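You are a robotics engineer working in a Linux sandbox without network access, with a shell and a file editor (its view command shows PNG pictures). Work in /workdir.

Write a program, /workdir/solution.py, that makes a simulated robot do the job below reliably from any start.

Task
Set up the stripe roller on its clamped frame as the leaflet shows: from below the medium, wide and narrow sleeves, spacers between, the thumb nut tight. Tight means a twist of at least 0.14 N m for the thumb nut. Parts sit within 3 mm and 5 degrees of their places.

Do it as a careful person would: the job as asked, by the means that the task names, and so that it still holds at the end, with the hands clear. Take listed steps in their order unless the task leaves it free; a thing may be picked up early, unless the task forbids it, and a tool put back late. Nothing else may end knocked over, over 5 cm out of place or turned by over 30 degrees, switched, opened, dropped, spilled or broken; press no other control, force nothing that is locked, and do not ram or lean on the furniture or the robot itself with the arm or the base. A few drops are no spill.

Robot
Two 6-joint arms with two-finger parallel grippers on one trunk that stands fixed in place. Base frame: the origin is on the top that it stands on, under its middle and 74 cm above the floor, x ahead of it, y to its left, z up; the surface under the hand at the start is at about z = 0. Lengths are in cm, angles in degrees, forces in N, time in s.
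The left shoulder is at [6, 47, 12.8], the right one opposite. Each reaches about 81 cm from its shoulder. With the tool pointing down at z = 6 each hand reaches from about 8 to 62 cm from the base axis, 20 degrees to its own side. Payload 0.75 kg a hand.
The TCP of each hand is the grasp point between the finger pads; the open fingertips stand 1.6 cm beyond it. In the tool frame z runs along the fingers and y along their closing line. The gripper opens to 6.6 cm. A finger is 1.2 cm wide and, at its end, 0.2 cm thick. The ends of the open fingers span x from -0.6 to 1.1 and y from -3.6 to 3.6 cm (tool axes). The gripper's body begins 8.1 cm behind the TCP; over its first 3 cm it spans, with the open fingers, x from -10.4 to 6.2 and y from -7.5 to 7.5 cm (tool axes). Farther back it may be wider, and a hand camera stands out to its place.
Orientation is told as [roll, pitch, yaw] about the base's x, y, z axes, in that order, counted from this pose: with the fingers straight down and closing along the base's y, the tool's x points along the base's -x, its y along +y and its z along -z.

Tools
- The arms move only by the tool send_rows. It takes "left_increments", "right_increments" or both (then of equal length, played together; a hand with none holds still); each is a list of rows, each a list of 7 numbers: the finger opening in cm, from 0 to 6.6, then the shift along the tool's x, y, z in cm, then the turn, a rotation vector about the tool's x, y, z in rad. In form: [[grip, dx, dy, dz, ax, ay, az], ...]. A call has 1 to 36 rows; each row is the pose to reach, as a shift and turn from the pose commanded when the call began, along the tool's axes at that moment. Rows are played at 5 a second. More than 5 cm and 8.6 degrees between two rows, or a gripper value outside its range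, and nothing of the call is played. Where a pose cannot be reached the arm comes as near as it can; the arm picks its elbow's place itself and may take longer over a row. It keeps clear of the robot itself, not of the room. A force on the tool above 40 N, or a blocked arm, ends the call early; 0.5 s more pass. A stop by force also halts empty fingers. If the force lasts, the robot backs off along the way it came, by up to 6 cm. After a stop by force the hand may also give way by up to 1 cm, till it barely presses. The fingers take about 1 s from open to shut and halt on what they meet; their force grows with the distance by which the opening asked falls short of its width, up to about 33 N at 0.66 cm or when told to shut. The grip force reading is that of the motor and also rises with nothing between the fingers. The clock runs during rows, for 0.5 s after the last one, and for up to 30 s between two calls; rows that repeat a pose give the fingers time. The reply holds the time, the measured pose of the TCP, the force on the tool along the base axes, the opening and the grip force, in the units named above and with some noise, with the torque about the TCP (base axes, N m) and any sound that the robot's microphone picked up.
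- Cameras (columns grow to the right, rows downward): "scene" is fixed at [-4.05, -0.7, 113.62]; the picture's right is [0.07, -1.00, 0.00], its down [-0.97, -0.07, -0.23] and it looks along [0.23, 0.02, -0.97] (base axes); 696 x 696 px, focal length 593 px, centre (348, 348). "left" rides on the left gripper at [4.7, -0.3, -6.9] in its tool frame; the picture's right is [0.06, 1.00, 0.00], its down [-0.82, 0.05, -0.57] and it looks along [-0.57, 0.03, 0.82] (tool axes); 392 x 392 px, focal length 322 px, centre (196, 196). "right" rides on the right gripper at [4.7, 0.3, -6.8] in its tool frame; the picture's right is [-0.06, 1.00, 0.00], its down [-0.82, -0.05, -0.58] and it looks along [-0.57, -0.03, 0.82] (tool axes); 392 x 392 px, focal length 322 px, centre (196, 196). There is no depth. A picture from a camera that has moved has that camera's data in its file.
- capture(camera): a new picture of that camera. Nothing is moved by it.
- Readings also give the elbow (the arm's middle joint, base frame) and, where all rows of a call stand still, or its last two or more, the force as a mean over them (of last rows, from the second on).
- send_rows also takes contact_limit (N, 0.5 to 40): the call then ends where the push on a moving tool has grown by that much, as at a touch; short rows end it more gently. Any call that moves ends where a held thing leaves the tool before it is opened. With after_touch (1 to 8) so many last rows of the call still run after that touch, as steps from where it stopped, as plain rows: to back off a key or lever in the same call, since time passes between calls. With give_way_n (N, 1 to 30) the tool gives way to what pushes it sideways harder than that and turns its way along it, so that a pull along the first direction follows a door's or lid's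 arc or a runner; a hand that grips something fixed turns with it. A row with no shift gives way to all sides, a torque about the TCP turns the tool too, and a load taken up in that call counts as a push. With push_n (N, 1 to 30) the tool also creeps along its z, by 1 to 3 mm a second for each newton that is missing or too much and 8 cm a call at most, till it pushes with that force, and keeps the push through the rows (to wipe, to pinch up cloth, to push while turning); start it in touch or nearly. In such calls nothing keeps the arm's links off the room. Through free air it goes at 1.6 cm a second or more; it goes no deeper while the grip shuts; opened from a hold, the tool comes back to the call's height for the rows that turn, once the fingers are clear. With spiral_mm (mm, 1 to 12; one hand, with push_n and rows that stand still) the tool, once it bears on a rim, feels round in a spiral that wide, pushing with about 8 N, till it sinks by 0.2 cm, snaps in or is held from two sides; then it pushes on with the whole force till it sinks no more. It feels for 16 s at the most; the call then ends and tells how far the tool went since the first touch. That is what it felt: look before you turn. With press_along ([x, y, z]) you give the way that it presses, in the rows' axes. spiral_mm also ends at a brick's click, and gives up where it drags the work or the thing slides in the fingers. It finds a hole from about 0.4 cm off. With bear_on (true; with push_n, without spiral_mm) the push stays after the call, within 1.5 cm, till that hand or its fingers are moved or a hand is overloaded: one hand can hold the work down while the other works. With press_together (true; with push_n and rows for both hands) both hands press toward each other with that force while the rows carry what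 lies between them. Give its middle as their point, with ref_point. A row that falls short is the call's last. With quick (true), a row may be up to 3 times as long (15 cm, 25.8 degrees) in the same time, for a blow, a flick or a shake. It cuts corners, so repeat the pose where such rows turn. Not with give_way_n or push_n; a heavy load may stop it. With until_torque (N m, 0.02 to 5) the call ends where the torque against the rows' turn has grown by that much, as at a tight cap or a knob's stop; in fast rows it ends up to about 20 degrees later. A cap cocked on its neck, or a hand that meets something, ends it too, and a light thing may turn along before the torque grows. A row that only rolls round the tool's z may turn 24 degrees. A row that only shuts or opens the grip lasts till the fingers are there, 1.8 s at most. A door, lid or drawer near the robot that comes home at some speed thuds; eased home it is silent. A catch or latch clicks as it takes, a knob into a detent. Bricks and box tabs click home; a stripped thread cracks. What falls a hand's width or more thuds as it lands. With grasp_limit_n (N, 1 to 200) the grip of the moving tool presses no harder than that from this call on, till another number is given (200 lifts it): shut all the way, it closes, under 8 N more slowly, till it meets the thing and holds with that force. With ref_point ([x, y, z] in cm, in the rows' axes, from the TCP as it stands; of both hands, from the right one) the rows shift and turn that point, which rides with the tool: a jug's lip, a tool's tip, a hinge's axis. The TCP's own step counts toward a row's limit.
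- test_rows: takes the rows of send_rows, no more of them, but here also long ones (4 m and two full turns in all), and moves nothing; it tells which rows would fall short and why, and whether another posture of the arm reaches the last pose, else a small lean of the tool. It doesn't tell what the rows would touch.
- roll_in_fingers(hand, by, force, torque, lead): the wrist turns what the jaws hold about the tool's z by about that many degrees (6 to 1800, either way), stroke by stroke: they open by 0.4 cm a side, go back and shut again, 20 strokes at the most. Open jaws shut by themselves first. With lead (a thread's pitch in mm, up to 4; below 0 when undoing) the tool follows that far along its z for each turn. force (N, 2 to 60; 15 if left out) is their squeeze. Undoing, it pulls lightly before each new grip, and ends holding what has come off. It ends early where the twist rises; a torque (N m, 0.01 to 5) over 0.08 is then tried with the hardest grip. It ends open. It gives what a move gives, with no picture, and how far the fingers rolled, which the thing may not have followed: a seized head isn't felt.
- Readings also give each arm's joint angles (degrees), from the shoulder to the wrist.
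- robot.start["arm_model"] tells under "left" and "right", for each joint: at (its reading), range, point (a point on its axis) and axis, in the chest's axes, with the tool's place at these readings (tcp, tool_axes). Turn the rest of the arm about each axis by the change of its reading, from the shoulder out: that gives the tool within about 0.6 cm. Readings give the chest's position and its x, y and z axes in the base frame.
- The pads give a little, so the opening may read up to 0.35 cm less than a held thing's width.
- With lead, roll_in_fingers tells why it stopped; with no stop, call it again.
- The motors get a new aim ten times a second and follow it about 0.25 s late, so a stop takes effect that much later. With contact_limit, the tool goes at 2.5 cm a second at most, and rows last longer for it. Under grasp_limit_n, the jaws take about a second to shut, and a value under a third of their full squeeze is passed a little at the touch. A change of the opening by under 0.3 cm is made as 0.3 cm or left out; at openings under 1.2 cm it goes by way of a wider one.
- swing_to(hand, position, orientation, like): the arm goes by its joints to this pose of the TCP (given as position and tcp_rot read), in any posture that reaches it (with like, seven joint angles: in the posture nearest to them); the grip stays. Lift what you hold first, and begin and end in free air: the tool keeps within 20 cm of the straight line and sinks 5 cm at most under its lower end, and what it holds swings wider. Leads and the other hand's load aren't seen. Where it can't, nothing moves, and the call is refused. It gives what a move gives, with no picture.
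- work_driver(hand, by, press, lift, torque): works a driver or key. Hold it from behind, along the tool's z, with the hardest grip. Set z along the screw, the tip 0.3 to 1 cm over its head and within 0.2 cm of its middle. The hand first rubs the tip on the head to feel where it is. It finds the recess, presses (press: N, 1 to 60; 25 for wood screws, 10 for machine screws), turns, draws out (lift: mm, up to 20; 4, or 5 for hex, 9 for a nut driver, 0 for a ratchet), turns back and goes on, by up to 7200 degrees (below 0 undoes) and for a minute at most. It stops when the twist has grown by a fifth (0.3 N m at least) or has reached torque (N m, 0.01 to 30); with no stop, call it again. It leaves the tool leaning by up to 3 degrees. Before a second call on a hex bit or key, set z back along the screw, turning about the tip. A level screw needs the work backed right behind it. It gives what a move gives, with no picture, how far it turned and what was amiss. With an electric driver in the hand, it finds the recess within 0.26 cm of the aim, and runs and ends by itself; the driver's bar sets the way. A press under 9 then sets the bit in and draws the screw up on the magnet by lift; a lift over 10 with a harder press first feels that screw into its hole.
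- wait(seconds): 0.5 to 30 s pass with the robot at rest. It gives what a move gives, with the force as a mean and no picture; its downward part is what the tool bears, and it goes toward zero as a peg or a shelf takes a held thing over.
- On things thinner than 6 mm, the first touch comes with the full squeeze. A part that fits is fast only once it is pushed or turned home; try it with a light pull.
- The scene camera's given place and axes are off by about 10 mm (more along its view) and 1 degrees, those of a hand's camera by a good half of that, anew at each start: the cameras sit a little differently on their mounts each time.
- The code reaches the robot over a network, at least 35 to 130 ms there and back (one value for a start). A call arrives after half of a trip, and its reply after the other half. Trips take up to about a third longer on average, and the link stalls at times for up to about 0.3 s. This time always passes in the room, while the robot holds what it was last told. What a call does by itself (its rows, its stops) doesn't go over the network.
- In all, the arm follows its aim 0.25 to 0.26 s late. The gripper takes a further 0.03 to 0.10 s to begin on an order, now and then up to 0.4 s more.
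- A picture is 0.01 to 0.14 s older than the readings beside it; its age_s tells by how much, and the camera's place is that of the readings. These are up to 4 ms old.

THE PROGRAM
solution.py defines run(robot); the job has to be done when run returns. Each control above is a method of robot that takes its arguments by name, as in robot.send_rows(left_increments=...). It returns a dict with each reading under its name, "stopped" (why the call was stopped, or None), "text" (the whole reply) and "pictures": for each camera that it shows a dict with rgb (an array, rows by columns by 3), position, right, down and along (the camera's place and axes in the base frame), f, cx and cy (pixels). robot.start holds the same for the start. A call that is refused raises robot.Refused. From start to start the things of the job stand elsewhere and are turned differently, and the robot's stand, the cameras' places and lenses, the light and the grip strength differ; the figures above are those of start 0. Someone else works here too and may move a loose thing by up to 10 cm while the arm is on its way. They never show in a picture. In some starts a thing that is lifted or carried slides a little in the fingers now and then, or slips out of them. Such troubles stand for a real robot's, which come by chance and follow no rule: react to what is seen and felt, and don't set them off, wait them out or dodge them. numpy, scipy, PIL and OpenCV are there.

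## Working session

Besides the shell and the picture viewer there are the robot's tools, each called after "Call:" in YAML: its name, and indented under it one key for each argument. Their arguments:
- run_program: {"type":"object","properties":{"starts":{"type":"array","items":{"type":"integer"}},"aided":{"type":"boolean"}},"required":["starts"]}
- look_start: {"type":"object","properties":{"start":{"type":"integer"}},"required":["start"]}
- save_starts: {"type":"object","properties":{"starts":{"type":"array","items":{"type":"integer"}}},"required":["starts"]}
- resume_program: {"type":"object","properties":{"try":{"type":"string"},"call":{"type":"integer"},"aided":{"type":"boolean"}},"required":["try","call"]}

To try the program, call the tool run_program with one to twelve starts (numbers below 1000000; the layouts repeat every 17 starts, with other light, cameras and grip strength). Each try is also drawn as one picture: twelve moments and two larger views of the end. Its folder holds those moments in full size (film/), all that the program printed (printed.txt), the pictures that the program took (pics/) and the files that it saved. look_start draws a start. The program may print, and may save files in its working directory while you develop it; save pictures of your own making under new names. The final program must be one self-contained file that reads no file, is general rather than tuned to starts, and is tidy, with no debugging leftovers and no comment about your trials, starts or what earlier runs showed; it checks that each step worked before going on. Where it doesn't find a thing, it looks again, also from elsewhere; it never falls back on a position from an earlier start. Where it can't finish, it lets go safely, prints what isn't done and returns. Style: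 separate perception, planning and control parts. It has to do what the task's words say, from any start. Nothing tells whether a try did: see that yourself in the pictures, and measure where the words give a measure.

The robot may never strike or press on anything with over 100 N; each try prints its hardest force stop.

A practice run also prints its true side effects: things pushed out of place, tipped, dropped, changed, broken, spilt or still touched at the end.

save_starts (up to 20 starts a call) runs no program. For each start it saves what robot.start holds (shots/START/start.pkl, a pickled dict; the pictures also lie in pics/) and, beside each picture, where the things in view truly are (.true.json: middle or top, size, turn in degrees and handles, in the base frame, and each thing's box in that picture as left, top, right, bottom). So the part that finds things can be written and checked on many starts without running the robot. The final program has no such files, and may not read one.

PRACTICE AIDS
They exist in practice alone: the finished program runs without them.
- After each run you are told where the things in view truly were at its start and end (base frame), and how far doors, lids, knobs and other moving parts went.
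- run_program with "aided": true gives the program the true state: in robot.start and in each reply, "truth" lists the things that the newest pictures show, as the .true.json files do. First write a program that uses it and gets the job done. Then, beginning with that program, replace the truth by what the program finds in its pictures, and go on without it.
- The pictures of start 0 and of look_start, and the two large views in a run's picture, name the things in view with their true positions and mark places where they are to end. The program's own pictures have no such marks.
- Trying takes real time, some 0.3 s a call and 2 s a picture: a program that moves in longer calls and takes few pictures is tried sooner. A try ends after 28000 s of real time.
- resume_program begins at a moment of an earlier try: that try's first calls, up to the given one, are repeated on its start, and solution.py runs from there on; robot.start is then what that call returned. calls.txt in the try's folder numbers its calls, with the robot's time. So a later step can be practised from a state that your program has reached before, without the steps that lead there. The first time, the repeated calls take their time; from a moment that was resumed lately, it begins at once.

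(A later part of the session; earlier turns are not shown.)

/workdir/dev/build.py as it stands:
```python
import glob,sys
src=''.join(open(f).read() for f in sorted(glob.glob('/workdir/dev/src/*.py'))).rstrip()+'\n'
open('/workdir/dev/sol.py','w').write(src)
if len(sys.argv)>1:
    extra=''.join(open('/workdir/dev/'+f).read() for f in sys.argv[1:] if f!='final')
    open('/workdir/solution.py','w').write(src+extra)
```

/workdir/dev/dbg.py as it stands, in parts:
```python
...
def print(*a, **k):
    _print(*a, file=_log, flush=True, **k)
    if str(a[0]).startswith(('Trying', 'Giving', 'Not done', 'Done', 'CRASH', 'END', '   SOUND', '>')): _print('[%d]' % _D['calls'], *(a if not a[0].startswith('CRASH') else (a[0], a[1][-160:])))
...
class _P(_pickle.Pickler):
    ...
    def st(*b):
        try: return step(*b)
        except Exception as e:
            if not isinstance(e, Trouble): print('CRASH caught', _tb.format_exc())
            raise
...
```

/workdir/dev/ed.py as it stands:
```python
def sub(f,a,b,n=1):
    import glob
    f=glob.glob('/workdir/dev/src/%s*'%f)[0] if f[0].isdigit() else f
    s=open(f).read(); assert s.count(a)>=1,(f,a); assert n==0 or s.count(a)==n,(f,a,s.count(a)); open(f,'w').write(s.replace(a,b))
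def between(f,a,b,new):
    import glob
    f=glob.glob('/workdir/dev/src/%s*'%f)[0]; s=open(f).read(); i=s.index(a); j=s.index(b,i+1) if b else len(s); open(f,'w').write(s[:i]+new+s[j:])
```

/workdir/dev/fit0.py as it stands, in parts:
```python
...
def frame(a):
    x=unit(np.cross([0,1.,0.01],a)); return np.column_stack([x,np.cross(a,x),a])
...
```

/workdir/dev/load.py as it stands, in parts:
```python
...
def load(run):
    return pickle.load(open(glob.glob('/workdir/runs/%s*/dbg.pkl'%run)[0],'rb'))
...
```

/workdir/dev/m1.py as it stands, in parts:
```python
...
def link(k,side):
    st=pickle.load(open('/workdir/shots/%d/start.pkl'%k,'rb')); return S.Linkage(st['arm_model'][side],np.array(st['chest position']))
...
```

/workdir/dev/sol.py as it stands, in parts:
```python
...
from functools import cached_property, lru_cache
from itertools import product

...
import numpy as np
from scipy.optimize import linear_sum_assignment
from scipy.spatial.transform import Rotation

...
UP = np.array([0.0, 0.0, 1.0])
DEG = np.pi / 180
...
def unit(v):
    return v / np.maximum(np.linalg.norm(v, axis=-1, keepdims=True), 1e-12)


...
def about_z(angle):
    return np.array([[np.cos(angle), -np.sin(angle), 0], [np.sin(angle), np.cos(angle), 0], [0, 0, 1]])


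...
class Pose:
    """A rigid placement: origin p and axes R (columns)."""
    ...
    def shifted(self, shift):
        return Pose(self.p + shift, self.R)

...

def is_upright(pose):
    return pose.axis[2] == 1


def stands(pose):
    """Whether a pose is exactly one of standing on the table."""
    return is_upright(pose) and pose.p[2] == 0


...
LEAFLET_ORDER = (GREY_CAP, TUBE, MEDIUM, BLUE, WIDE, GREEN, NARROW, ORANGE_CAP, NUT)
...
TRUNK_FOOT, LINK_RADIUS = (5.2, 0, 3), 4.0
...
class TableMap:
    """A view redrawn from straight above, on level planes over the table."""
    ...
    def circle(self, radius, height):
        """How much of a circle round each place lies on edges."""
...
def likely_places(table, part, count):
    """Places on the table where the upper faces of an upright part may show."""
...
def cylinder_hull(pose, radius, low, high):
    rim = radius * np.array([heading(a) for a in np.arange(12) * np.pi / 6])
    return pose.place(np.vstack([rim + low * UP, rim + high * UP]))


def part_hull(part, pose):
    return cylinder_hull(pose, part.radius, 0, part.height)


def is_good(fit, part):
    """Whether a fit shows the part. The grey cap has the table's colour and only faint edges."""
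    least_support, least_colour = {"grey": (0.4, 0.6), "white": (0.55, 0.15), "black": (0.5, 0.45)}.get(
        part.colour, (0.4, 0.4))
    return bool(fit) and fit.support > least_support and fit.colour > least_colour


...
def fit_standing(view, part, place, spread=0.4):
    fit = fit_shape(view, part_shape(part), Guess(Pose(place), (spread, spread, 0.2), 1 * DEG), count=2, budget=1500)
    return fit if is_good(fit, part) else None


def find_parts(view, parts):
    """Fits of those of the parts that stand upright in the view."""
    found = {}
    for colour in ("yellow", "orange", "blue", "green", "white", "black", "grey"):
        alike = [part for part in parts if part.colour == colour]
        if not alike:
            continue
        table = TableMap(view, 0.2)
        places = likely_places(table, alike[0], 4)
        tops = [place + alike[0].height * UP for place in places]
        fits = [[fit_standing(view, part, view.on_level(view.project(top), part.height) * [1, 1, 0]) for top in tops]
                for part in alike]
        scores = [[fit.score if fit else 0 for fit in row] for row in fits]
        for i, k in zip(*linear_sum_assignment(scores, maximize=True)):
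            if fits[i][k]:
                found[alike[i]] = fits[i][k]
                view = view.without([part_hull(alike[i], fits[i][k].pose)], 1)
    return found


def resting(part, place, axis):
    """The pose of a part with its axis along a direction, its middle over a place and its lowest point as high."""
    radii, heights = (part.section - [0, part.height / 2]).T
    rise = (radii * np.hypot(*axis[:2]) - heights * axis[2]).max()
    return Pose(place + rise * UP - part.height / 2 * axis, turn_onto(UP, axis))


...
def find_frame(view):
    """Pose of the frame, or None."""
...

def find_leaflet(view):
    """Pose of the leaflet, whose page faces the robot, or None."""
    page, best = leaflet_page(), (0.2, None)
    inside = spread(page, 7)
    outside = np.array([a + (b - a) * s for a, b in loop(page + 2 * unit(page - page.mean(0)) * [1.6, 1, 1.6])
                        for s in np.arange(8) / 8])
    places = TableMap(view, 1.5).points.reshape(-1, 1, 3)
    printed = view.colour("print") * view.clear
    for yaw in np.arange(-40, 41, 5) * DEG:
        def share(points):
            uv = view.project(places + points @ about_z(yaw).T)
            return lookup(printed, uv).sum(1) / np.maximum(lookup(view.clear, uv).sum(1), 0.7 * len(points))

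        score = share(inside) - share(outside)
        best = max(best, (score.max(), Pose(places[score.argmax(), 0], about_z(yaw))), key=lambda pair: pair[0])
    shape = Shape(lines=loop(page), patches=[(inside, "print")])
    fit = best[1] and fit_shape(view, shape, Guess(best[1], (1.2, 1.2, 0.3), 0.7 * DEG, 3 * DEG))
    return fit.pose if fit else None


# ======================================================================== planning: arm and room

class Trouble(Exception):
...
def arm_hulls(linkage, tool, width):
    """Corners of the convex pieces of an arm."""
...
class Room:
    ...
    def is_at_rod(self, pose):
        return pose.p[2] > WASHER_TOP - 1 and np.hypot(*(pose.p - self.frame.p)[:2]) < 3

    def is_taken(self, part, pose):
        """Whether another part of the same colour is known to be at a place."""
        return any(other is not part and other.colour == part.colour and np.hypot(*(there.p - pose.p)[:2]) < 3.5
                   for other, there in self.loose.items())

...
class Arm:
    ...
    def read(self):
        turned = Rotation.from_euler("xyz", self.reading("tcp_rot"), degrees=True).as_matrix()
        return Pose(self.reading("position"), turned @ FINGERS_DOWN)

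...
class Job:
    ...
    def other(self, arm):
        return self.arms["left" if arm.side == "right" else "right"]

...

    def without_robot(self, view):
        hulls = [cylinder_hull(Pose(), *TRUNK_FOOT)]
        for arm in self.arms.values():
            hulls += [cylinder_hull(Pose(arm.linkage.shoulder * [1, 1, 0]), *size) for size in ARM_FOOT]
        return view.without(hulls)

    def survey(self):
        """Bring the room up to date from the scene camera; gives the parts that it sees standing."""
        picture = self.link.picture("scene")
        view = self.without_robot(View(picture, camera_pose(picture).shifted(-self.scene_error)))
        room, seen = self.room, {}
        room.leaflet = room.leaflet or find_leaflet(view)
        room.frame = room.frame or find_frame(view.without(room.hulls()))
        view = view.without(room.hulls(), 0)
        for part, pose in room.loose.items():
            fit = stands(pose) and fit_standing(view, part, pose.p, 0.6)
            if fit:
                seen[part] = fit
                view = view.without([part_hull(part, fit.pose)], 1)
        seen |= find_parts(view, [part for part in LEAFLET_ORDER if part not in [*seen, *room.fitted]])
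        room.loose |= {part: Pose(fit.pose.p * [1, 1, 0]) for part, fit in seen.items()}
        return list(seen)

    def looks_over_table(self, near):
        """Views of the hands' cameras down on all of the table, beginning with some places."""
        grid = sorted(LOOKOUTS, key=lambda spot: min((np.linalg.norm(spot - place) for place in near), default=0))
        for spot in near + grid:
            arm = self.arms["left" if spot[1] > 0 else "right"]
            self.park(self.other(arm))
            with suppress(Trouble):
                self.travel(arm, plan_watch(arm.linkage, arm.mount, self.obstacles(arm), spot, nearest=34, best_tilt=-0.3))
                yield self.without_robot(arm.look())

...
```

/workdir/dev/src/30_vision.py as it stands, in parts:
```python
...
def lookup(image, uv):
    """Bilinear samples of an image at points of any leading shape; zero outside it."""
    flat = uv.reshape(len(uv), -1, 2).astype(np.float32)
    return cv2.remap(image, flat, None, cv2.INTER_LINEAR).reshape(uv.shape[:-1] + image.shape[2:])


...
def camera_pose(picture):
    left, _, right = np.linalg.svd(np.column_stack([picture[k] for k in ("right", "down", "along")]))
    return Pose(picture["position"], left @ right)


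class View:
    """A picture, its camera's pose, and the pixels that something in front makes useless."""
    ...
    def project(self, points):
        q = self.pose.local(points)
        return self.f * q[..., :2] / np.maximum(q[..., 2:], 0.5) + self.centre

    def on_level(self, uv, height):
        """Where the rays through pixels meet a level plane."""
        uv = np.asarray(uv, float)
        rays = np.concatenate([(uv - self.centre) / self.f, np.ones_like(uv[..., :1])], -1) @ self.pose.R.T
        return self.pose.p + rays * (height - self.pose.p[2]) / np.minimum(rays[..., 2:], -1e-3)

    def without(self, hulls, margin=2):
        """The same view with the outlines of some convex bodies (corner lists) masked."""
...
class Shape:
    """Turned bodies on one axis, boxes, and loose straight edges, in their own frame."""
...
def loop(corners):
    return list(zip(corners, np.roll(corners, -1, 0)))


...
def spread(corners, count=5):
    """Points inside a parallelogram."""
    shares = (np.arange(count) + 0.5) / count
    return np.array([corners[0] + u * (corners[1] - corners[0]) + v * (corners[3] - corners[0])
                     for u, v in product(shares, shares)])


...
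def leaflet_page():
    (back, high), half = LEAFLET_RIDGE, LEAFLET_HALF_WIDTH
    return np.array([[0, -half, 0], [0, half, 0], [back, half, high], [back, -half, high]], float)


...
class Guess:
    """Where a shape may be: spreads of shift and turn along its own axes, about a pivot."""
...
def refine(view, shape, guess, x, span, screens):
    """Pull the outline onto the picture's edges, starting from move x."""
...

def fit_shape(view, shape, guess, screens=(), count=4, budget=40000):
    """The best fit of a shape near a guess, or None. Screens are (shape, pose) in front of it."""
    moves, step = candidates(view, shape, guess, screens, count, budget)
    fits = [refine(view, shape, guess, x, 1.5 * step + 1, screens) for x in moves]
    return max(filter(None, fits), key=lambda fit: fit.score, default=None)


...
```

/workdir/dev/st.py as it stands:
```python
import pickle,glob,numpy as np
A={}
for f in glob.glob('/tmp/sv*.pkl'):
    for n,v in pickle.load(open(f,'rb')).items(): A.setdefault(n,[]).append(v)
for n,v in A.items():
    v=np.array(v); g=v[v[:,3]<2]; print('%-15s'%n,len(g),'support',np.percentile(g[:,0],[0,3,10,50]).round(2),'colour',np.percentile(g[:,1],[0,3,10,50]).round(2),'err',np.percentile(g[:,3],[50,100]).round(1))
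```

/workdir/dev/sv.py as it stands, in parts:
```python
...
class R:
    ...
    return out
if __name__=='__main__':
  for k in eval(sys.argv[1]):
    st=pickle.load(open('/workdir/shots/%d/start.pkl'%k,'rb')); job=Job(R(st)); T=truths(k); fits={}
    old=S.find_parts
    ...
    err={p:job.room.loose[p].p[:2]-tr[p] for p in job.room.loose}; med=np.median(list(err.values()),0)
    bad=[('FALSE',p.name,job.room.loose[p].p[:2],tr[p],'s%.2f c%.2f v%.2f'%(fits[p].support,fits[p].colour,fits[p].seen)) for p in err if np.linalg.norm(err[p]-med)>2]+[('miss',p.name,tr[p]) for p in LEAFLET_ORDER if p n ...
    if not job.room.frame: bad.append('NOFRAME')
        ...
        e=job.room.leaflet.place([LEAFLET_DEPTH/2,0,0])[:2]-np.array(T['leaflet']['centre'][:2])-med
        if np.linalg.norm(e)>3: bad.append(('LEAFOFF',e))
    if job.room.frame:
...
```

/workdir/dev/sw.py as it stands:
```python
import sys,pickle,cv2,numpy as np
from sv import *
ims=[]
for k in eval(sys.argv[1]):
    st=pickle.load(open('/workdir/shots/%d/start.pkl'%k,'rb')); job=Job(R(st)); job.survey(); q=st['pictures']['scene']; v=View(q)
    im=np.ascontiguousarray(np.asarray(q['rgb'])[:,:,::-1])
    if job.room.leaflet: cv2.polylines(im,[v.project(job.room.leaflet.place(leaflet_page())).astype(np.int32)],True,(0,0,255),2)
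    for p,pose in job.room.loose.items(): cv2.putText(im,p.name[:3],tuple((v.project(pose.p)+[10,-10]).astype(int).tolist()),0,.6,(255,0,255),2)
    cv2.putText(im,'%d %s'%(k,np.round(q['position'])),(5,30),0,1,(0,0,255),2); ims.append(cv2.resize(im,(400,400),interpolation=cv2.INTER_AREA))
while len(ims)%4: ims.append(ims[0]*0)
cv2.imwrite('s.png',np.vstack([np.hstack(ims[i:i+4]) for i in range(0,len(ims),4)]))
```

View /workdir/dev/s.png

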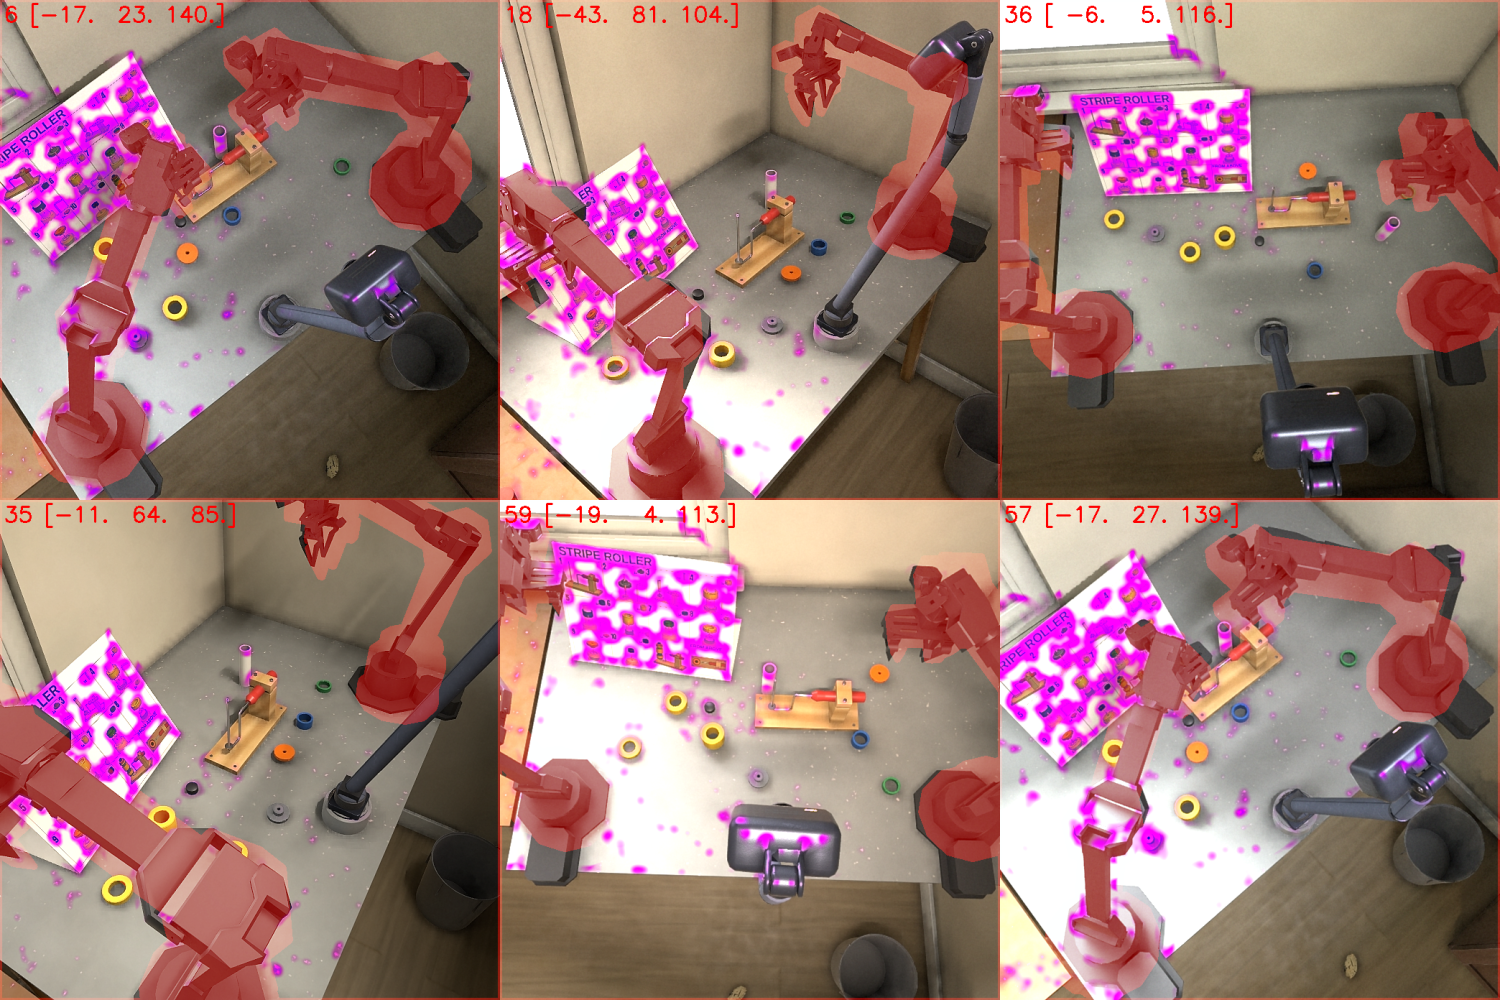

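```bash
cd /workdir/dev; cat > e.py <<'EOF'
from ed import *
between('40','def find_leaflet',None,'''def find_leaflet(view):
    """Fit of the leaflet, whose page faces the robot, or None."""
    page, rated = leaflet_page(), []
    inside = spread(page, 10)
    outside = np.array([a + (b - a) * s for a, b in loop(page + 2 * unit(page - page.mean(0)) * [1.6, 1, 1.6])
                        for s in np.arange(12) / 12])
    places = TableMap(view, 1.5).points.reshape(-1, 1, 3)
    printed = cv2.GaussianBlur(view.colour("print") * view.clear, (0, 0), 3)
    for yaw in np.arange(-40, 41, 5) * DEG:
        def share(points):
            uv = view.project(places + points @ about_z(yaw).T)
            return lookup(printed, uv).sum(1) / np.maximum(lookup(view.clear, uv).sum(1), 0.7 * len(points))

        score = share(inside) - share(outside)
        rated.append((score.max(), Pose(places[score.argmax(), 0], about_z(yaw))))
    shape = Shape(lines=loop(page), patches=[(inside, "print")])
    fits = [fit_shape(view, shape, Guess(pose, (1.8, 1.8, 0.4), 0.7 * DEG, 3 * DEG), budget=10000)
            for score, pose in sorted(rated, key=lambda pair: -pair[0])[:4] if score > 0.1]
    return best_fit(fits)


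''')
sub('30','''    fits = [refine(view, shape, guess, x, 1.5 * step + 1, screens) for x in moves]
    return max(filter(None, fits), key=lambda fit: fit.score, default=None)
''','''    return best_fit(refine(view, shape, guess, x, 1.5 * step + 1, screens) for x in moves)
''')
sub('30','''def fit_shape(''','''def best_fit(fits):
    return max(filter(None, fits), key=lambda fit: fit.score, default=None)


def fit_shape(''')
between('40','def find_parts','def resting','''def find_parts(view, parts):
    """Fits of those of the parts that stand upright in the view."""
    found = {}
    for colour in ("yellow", "orange", "blue", "green", "white", "black", "grey"):
        alike = [part for part in parts if part.colour == colour]
        if not alike:
            continue
        places = likely_places(TableMap(view, 0.2), alike[0], len(alike) + 3)
        tops = [view.project(place + alike[0].height * UP) for place in places]
        fits = [(fit, part) for part in alike for top in tops
                for fit in [fit_standing(view, part, view.on_level(top, part.height) * [1, 1, 0])] if fit]
        for fit, part in sorted(fits, key=lambda pair: -pair[0].score):
            if part not in found and not any(overlap(part, fit.pose, other, found[other].pose) for other in found):
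                found[part] = fit
                view = view.without([part_hull(part, fit.pose)], 1)
    return found


''')
sub('40','''def is_good(''','''def overlap(part, pose, other, other_pose):
    return np.hypot(*(pose.p - other_pose.p)[:2]) < 0.7 * (part.radius + other.radius)


def is_good(''')
between('70','    def without_robot','    def looks_over_table','''    def without_robot(self, view):
        hulls = [hull for arm in self.arms.values() for hull in arm_hulls(arm.linkage, arm.tool, arm.width)]
        return view.without(hulls + [cylinder_hull(Pose(), *TRUNK_FOOT)])

    def survey(self):
        """Bring the room up to date from the scene camera; gives the parts that it sees standing."""
        picture = self.link.picture("scene")
        view = self.without_robot(View(picture, camera_pose(picture).shifted(-self.scene_error)))
        room, seen = self.room, {}
        self.leaflet_fit = find_leaflet(view)
        room.leaflet = self.leaflet_fit and self.leaflet_fit.pose
        room.frame = room.frame or find_frame(view.without(room.hulls()))
        view = view.without(room.hulls(), 0)
        for part, pose in room.loose.items():
            fit = stands(pose) and fit_standing(view, part, pose.p, 0.6)
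            if fit:
                seen[part] = fit
                view = view.without([part_hull(part, fit.pose)], 1)
        seen |= find_parts(view, [part for part in LEAFLET_ORDER if part not in [*seen, *room.fitted]])
        room.loose |= {part: Pose(fit.pose.p * [1, 1, 0]) for part, fit in seen.items()}
        return list(seen)

''')
s=open('sv.py').read()
s=s.replace("if np.linalg.norm(e)>3: bad.append(('LEAFOFF',e))","if np.linalg.norm(e)>2 or job.leaflet_fit.support<0.6: bad.append(('LEAFOFF',e,'s%.2f c%.2f v%.2f'%(job.leaflet_fit.support,job.leaflet_fit.colour,job.leaflet_fit.seen)))")
s=s.replace("('miss',p.name,tr[p])","('miss',p.name,tr[p],'vis %.1f'%vis(job,st,p,tr[p]+med))")
s=s.replace("if __name__","""def vis(job,st,p,xy):
    v=job.without_robot(View(st['pictures']['scene'])); return lookup(v.clear,v.project(part_hull(p,Pose([*xy,0])))).mean()
if __name__""")
open('sv.py','w').write(s)
EOF
python3 e.py; python3 build.py; export OMP_NUM_THREADS=1; (python3 sv.py "range(0,48)" > a.txt & python3 sv.py "range(48,97)" > b.txt; wait); cat a.txt b.txt; python3 st.py
```

```text
2 ('miss', 'green spacer', ([ 39.3, -41.4]), 'vis 0.0')
6 ('miss', 'wide sleeve', ([37.5, 22.3]), 'vis 0.1') ('miss', 'narrow sleeve', ([29.1, 37.8]), 'vis 0.0')
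12 ('FALSE', 'narrow sleeve', ([14.4, 19.4]), ([22.8, 32.9]), 's0.87 c0.87 v1.00') ('FALSE', 'medium sleeve', ([21.3, 32.3]), ([15.4, 19.5]), 's0.69 c0.69 v1.00')
18 ('miss', 'wide sleeve', ([31.9, 22.2]), 'vis 0.0')
23 ('miss', 'core tube', ([ 42. , -14.8]), 'vis 0.5')
24 ('miss', 'core tube', ([ 10.9, -31.6]), 'vis 0.5')
25 ('FALSE', 'grey end cap', ([  4.4, -10.5]), ([13. ,  0.8]), 's0.50 c1.00 v1.00')
29 ('FALSE', 'narrow sleeve', ([15.7, 20.1]), ([22.8, 32.9]), 's0.84 c0.93 v1.00') ('FALSE', 'medium sleeve', ([22.6, 33.3]), ([15.4, 19.5]), 's0.86 c0.68 v1.00')
30 ('FALSE', 'narrow sleeve', ([19.2, 15.8]), ([27.1, 32. ]), 's0.88 c0.99 v1.00') ('FALSE', 'medium sleeve', ([24.2, 30.5]), ([21.8, 17.2]), 's0.72 c0.92 v1.00')
31 ('FALSE', 'narrow sleeve', ([19.3, 17.2]), ([23. , 27.2]), 's0.89 c0.87 v1.00') ('FALSE', 'medium sleeve', ([22.1, 26.1]), ([19.7, 17.9]), 's0.85 c0.44 v1.00')
32 ('miss', 'narrow sleeve', ([30.3, 26.4]), 'vis 0.2')
33 ('FALSE', 'grey end cap', ([ -9.2, -10.1]), ([21.3,  5.5]), 's0.53 c0.99 v1.00')
34 ('FALSE', 'narrow sleeve', ([20.6, 13.6]), ([30. , 32.1]), 's0.89 c1.00 v1.00') ('FALSE', 'medium sleeve', ([28.4, 31.8]), ([21.6, 13.5]), 's0.64 c0.82 v1.00')
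35 ('miss', 'medium sleeve', ([15.3, 21.2]), 'vis 0.0') ('miss', 'wide sleeve', ([31.9, 22.2]), 'vis 0.2')
36 ('miss', 'green spacer', ([ 39.3, -41.4]), 'vis 0.1')
37 ('FALSE', 'thumb nut', ([ 4.2, -7.1]), ([28.1, 13.9]), 's0.63 c0.99 v0.48') ('miss', 'grey end cap', ([27.5,  7. ]), 'vis 0.0') ('miss', 'narrow sleeve', ([17.5, 23.3]), 'vis 0.0') NOFRAME
38 ('FALSE', 'narrow sleeve', ([10.2, 14.5]), ([21.7, 32.4]), 's0.93 c0.98 v1.00') ('FALSE', 'medium sleeve', ([21.1, 32.6]), ([10.2, 14.1]), 's0.71 c0.85 v1.00')
40 ('miss', 'wide sleeve', ([37.5, 22.3]), 'vis 0.1')
44 ('FALSE', 'narrow sleeve', ([26.4, 11.7]), ([27.4, 30.3]), 's0.89 c0.99 v1.00') ('FALSE', 'medium sleeve', ([27.3, 30.5]), ([25.6, 11.4]), 's0.66 c0.83 v1.00')
46 ('FALSE', 'narrow sleeve', ([16.2, 21.3]), ([22.8, 32.9]), 's0.87 c0.60 v1.00') ('miss', 'medium sleeve', ([15.4, 19.5]), 'vis 1.0')
48 ('FALSE', 'narrow sleeve', ([18.8, 17.5]), ([23. , 27.2]), 's0.89 c0.93 v1.00') ('FALSE', 'medium sleeve', ([21.7, 26.4]), ([19.7, 17.9]), 's0.65 c0.74 v1.00')
57 ('miss', 'wide sleeve', ([37.5, 22.3]), 'vis 0.0') ('miss', 'narrow sleeve', ([29.1, 37.8]), 'vis 0.0')
62 ('FALSE', 'narrow sleeve', ([12.6, 13.9]), ([29.3, 33.4]), 's0.88 c0.99 v1.00') ('FALSE', 'medium sleeve', ([25.9, 32.5]), ([15. , 14.5]), 's0.58 c0.79 v1.00')
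64 ('FALSE', 'narrow sleeve', ([25. , 17.4]), ([27.1, 32. ]), 's0.89 c0.90 v1.00') ('FALSE', 'medium sleeve', ([29.9, 32. ]), ([21.8, 17.2]), 's0.77 c0.74 v1.00')
66 ('FALSE', 'narrow sleeve', ([11.7, 15.6]), ([30.3, 26.4]), 's0.85 c0.97 v1.00') ('FALSE', 'medium sleeve', ([30.6, 26. ]), ([10.5, 16. ]), 's0.61 c0.78 v1.00')
72 ('FALSE', 'narrow sleeve', ([ 9.8, 14.8]), ([21.7, 32.4]), 's0.91 c0.96 v1.00') ('FALSE', 'medium sleeve', ([20.6, 33. ]), ([10.2, 14.1]), 's0.69 c0.78 v1.00')
76 ('miss', 'narrow sleeve', ([19.7, 32.8]), 'vis 1.0')
82 ('FALSE', 'narrow sleeve', ([20.6, 17.7]), ([23. , 27.2]), 's0.83 c1.00 v1.00') ('FALSE', 'medium sleeve', ([23.7, 26.7]), ([19.7, 17.9]), 's0.68 c0.90 v1.00')
83 ('miss', 'core tube', ([ 46. , -28.5]), 'vis 0.6')
87 ('FALSE', 'narrow sleeve', ([26.2, 19.1]), ([36.3, 42.2]), 's0.88 c0.98 v1.00') ('FALSE', 'medium sleeve', ([36.7, 40. ]), ([25.2, 20.9]), 's0.62 c0.81 v1.00')
91 ('FALSE', 'narrow sleeve', ([16.4, 20.2]), ([29.1, 37.8]), 's0.85 c0.89 v1.00') ('miss', 'grey end cap', ([16.8, 28.6]), 'vis 0.2') ('miss', 'medium sleeve', ([16.7, 17.7]), 'vis 1.0')
wide sleeve     92 support [0.84 0.86 0.89 0.93] colour [0.76 0.81 0.87 0.93] err [0.2 0.9]
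narrow sleeve   76 support [0.75 0.78 0.79 0.88] colour [0.42 0.59 0.76 0.89] err [0.4 1.3]
medium sleeve   80 support [0.59 0.81 0.85 0.89] colour [0.52 0.76 0.81 0.93] err [0.2 0.8]
orange end cap  97 support [0.81 0.85 0.87 0.91] colour [0.55 0.82 0.85 0.93] err [0.2 1.1]
blue spacer     97 support [0.76 0.8  0.84 0.9 ] colour [0.93 0.95 0.95 0.98] err [0.2 0.9]
green spacer    95 support [0.69 0.72 0.78 0.87] colour [0.55 0.86 0.93 0.96] err [0.4 1.4]
core tube       94 support [0.67 0.81 0.83 0.89] colour [0.38 0.44 0.52 0.63] err [0.3 1.4]
thumb nut       96 support [0.8  0.84 0.88 0.94] colour [0.66 0.67 0.83 0.95] err [0.1 0.7]
grey end cap    93 support [0.5  0.53 0.57 0.66] colour [0.95 0.96 0.97 1.  ] err [0.2 1.6]
```

```bash
cd /workdir/dev; cat > e.py <<'EOF'
from ed import *
between('40','def find_parts','def resting','''def find_parts(view, parts):
    """Fits of those of the parts that stand upright in the view. Parts of one colour are shared out together."""
    found = {}
    for colour in ("yellow", "orange", "blue", "green", "white", "black", "grey"):
        alike = [part for part in parts if part.colour == colour]
        if not alike:
            continue
        places = likely_places(TableMap(view, 0.2), alike[0], len(alike) + 3)
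        tops = [view.project(place + alike[0].height * UP) for place in places]
        fits = [[None] + [fit_standing(view, part, view.on_level(top, part.height) * [1, 1, 0]) for top in tops]
                for part in alike]
        choices = [{part: fit for part, fit in zip(alike, choice) if fit} for choice in product(*fits)]
        choices = [choice for choice in choices
                   if all(level_distance(a.pose, b.pose) > 4.5 for a, b in combinations(choice.values(), 2))]
        found |= max(choices, key=lambda choice: sum(fit.score for fit in choice.values()))
        view = view.without([part_hull(part, fit.pose) for part, fit in found.items()], 1)
    return found


''')
between('40','def overlap','def is_good','')
sub('10','from itertools import product','from itertools import combinations, product')
sub('10','from scipy.optimize import linear_sum_assignment\n','')
sub('10','def is_upright','''def level_distance(a, b):
    return np.hypot(*(a.p - b.p)[:2])


def is_upright''')
sub('50','np.hypot(*(pose.p - self.frame.p)[:2]) < 3','level_distance(pose, self.frame) < 3')
sub('50','np.hypot(*(there.p - pose.p)[:2]) < 3.5','level_distance(there, pose) < 3.5')
EOF
python3 e.py; python3 build.py; export OMP_NUM_THREADS=1; (python3 sv.py "range(0,48)" > a.txt & python3 sv.py "range(48,97)" > b.txt; wait); cat a.txt b.txt; python3 st.py; python3 sw.py "[23,24,83,37,46,76,91,33]"
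```

```text
2 ('miss', 'green spacer', ([ 39.3, -41.4]), 'vis 0.0')
6 ('miss', 'wide sleeve', ([37.5, 22.3]), 'vis 0.1') ('miss', 'narrow sleeve', ([29.1, 37.8]), 'vis 0.0')
18 ('miss', 'wide sleeve', ([31.9, 22.2]), 'vis 0.0')
23 ('miss', 'core tube', ([ 42. , -14.8]), 'vis 0.5')
24 ('miss', 'core tube', ([ 10.9, -31.6]), 'vis 0.5')
25 ('FALSE', 'grey end cap', ([  4.4, -10.5]), ([13. ,  0.8]), 's0.50 c1.00 v1.00')
29 ('FALSE', 'medium sleeve', ([22.6, 33.3]), ([15.4, 19.5]), 's0.86 c0.68 v1.00') ('FALSE', 'narrow sleeve', ([15.7, 20.1]), ([22.8, 32.9]), 's0.84 c0.93 v1.00')
31 ('FALSE', 'medium sleeve', ([22.1, 26.1]), ([19.7, 17.9]), 's0.85 c0.44 v1.00') ('FALSE', 'narrow sleeve', ([19.3, 17.2]), ([23. , 27.2]), 's0.89 c0.87 v1.00')
32 ('miss', 'narrow sleeve', ([30.3, 26.4]), 'vis 0.2')
33 ('FALSE', 'grey end cap', ([ -9.2, -10.1]), ([21.3,  5.5]), 's0.53 c0.99 v1.00')
35 ('miss', 'medium sleeve', ([15.3, 21.2]), 'vis 0.0') ('miss', 'wide sleeve', ([31.9, 22.2]), 'vis 0.2')
36 ('miss', 'green spacer', ([ 39.3, -41.4]), 'vis 0.1')
37 ('FALSE', 'thumb nut', ([ 4.2, -7.1]), ([28.1, 13.9]), 's0.63 c0.99 v0.48') ('miss', 'grey end cap', ([27.5,  7. ]), 'vis 0.0') ('miss', 'narrow sleeve', ([17.5, 23.3]), 'vis 0.0') NOFRAME
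40 ('miss', 'wide sleeve', ([37.5, 22.3]), 'vis 0.1')
46 ('FALSE', 'narrow sleeve', ([16.2, 21.3]), ([22.8, 32.9]), 's0.87 c0.60 v1.00') ('miss', 'medium sleeve', ([15.4, 19.5]), 'vis 1.0')
57 ('miss', 'wide sleeve', ([37.5, 22.3]), 'vis 0.0') ('miss', 'narrow sleeve', ([29.1, 37.8]), 'vis 0.0')
76 ('miss', 'narrow sleeve', ([19.7, 32.8]), 'vis 1.0')
83 ('miss', 'core tube', ([ 46. , -28.5]), 'vis 0.6')
91 ('FALSE', 'narrow sleeve', ([16.4, 20.2]), ([29.1, 37.8]), 's0.85 c0.89 v1.00') ('miss', 'grey end cap', ([16.8, 28.6]), 'vis 0.2') ('miss', 'medium sleeve', ([16.7, 17.7]), 'vis 1.0')
medium sleeve   92 support [0.59 0.81 0.83 0.89] colour [0.52 0.76 0.82 0.93] err [0.2 0.8]
wide sleeve     92 support [0.84 0.86 0.89 0.93] colour [0.76 0.81 0.87 0.93] err [0.2 0.8]
narrow sleeve   88 support [0.75 0.78 0.79 0.87] colour [0.42 0.61 0.77 0.91] err [0.4 1.3]
orange end cap  97 support [0.81 0.85 0.87 0.91] colour [0.55 0.82 0.85 0.93] err [0.2 1.1]
blue spacer     97 support [0.76 0.8  0.84 0.9 ] colour [0.93 0.95 0.95 0.98] err [0.2 0.9]
green spacer    95 support [0.69 0.72 0.78 0.87] colour [0.55 0.86 0.93 0.96] err [0.4 1.4]
core tube       94 support [0.67 0.81 0.83 0.89] colour [0.38 0.44 0.52 0.63] err [0.3 1.4]
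thumb nut       96 support [0.8  0.84 0.88 0.94] colour [0.66 0.67 0.83 0.95] err [0.1 0.5]
grey end cap    93 support [0.5  0.53 0.57 0.66] colour [0.95 0.96 0.97 1.  ] err [0.2 1.6]
```

View /workdir/dev/s.png

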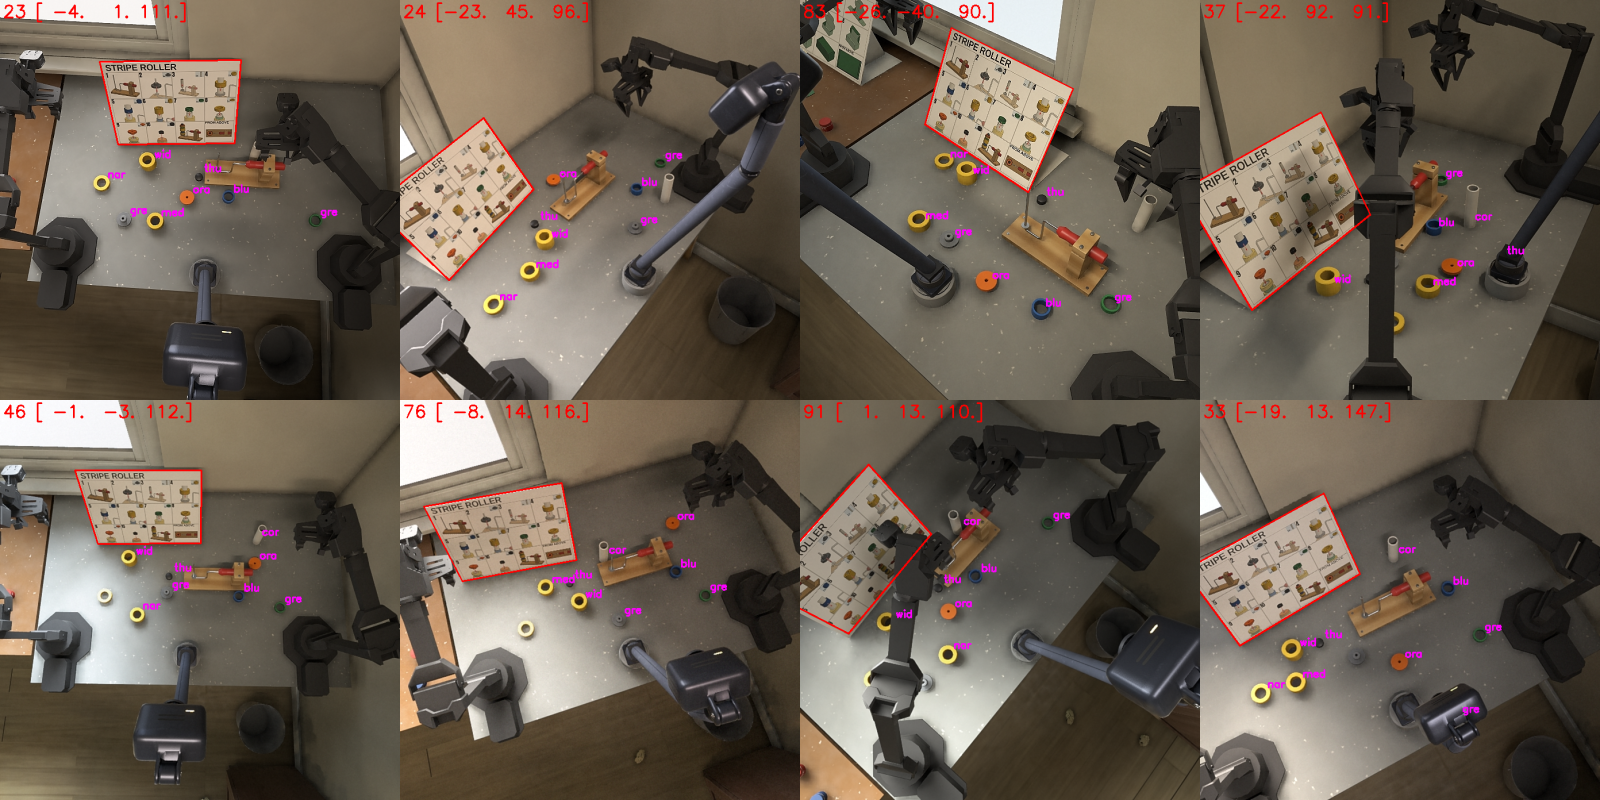

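```bash
cd /workdir/dev; cat > sw3.py <<'EOF'
import sys,pickle,cv2,numpy as np
from sv import *
ims=[]
H=eval(sys.argv[2])
for k in eval(sys.argv[1]):
    st=pickle.load(open('/workdir/shots/%d/start.pkl'%k,'rb')); job=Job(R(st)); q=st['pictures']['scene']; v=View(q)
    im=np.ascontiguousarray(np.asarray(q['rgb'])[:,:,::-1]); im=np.clip(im*1.6,0,255).astype(np.uint8)
    for z in range(0,81,10):
        u=tuple(v.project(z*UP).astype(int).tolist()); cv2.circle(im,u,3,(0,255,0),-1); cv2.putText(im,str(z),u,0,.6,(0,255,0),2)
    for h in H: cv2.polylines(im,[cv2.convexHull(v.project(h).astype(np.int32))],True,(0,0,255),1)
    cv2.putText(im,'%d %s'%(k,np.round(q['position'])),(5,30),0,1,(0,0,255),2); ims.append(cv2.resize(im,(500,500),interpolation=cv2.INTER_AREA))
while len(ims)%3: ims.append(ims[0]*0)
cv2.imwrite('s.png',np.vstack([np.hstack(ims[i:i+3]) for i in range(0,len(ims),3)]))
EOF
python3 sw3.py "[33,18,24,46,25,59]" "[box_corners((-5,-6,55),(5,6,65))]"
```

```text
(no output)
```

View /workdir/dev/s.png

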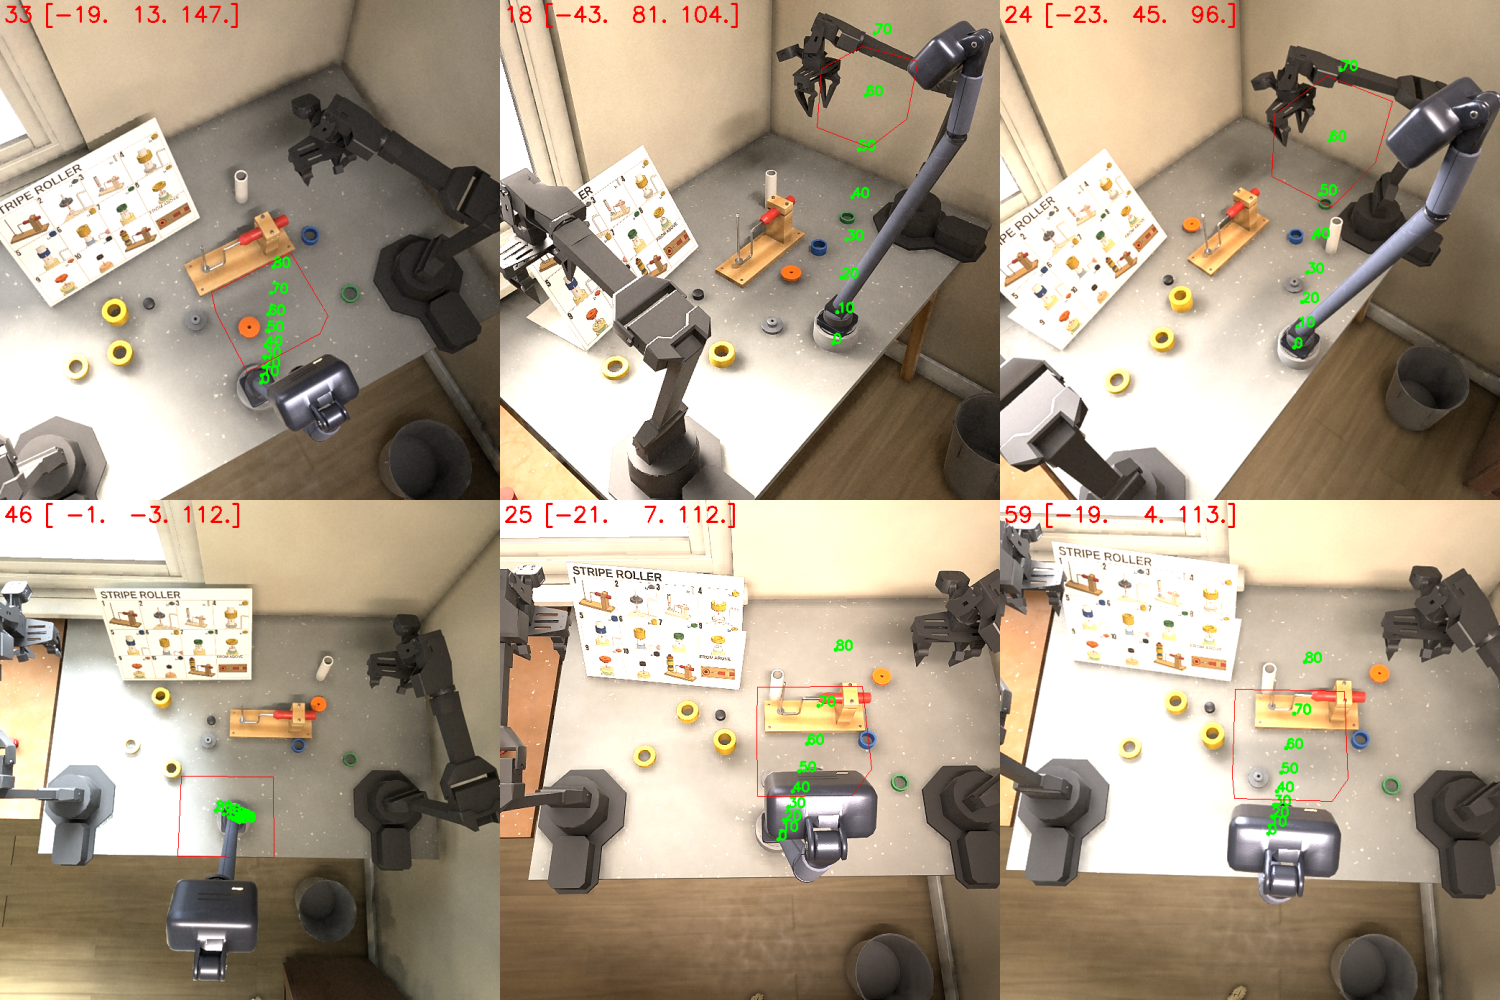

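```bash
cd /workdir/dev; cat > t11.py <<'EOF'
from sv import *
def tri(obs):
    A=np.zeros((3,3));b=np.zeros(3);rays=[]
    for k,uv in obs.items():
        v=View(pickle.load(open('/workdir/shots/%d/start.pkl'%k,'rb'))['pictures']['scene']); d=unit(v.on_level(np.array(uv)*696/500,0)-v.pose.p) if True else 0
        d=unit(v.pose.R@np.array([*((np.array(uv)*696/500-v.centre)/v.f),1])); M=np.eye(3)-np.outer(d,d); A+=M;b+=M@v.pose.p;rays.append((M,v.pose.p))
    x=np.linalg.solve(A,b); print(x,[round(np.linalg.norm(M@(x-p)),1) for M,p in rays])
tri({33:(317,388),18:(445,57),24:(430,122),46:(212,415),25:(320,308),59:(283,340)})
tri({33:(328,412),18:(480,42),24:(480,108),46:(210,462),25:(328,342),59:(283,378)})
tri({18:(447,145),24:(437,216)})
EOF
python3 t11.py;  python3 sw3.py "[33,18,24,46,25,59]" "[box_corners((-16,-5.5,61),(-7,5.5,69)),cylinder_hull(Pose(),5.5,0,8),np.vstack([cylinder_hull(Pose(),2.6,7,8),cylinder_hull(Pose((-16,0,0)),2.6,64,65)])]"
```

```text
[-11.6   0.8  69.2] [np.float64(1.1), np.float64(0.5), np.float64(0.8), np.float64(0.9), np.float64(1.4), np.float64(0.5)]
[-15.4   0.9  72.4] [np.float64(0.7), np.float64(0.9), np.float64(0.9), np.float64(0.9), np.float64(1.4), np.float64(0.4)]
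[-16.8   4.1  59.3] [np.float64(0.7), np.float64(0.7)]
```

View /workdir/dev/s.png

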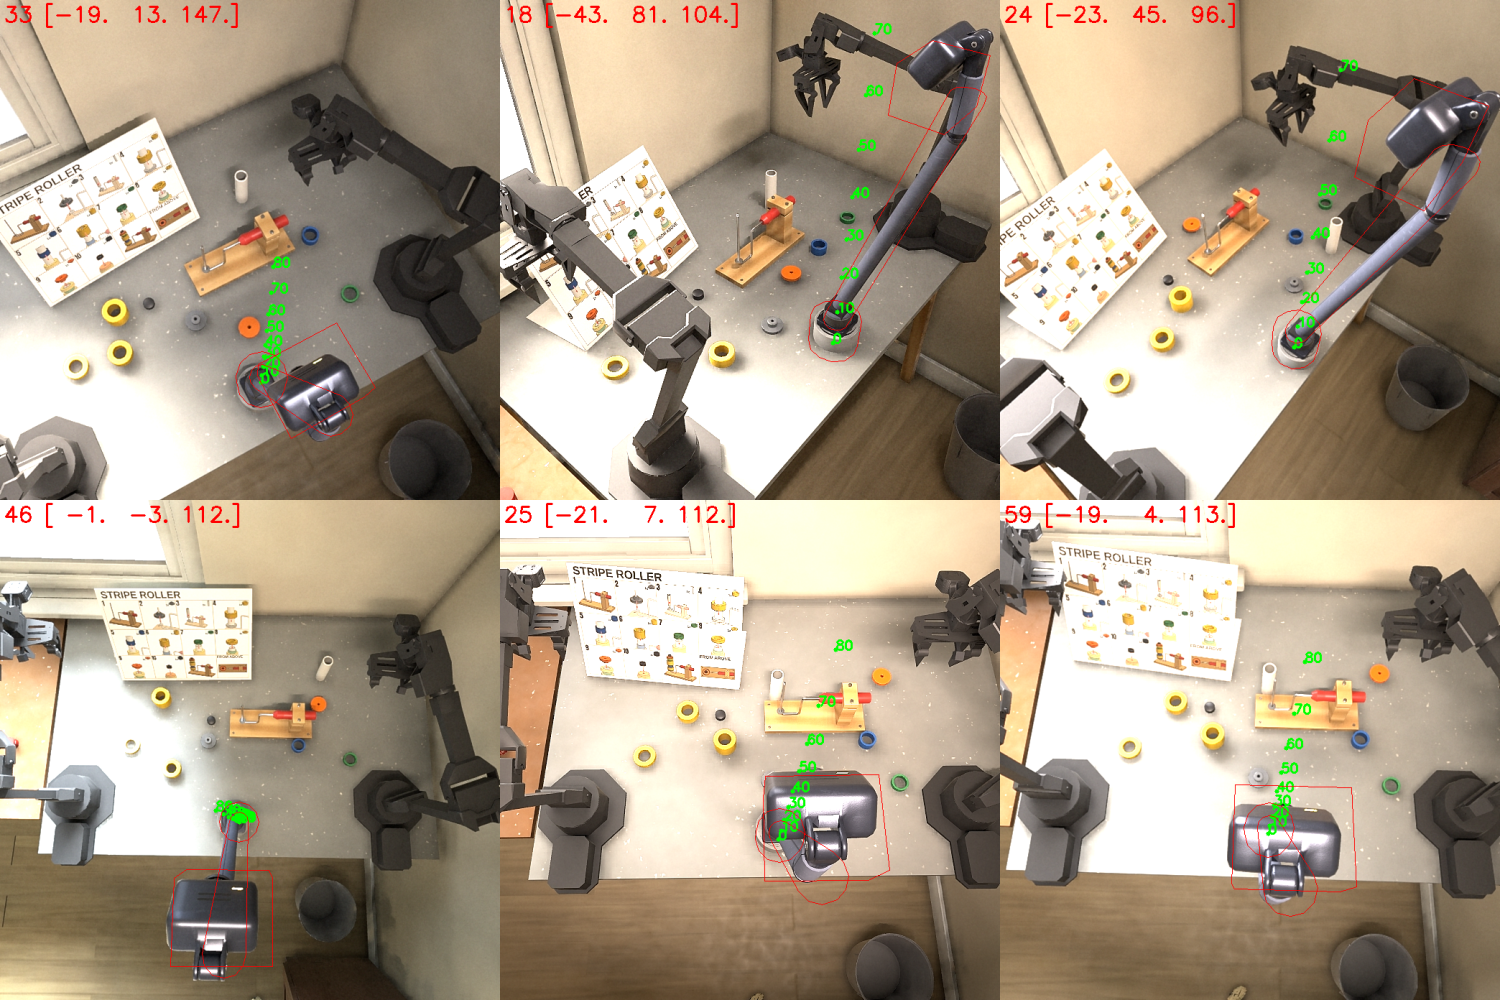

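```bash
cd /workdir/dev; python3 sw3.py "[24,18,83,37,35,6]" "[cylinder_hull(Pose((6,y,0)),*s) for y in (47,-47) for s in ((10.8,0,2),(6.5,2,8),(5.5,8,17))]+[box_corners((-17,-5,65),(-8,6,73))]"
```

```text
(no output)
```

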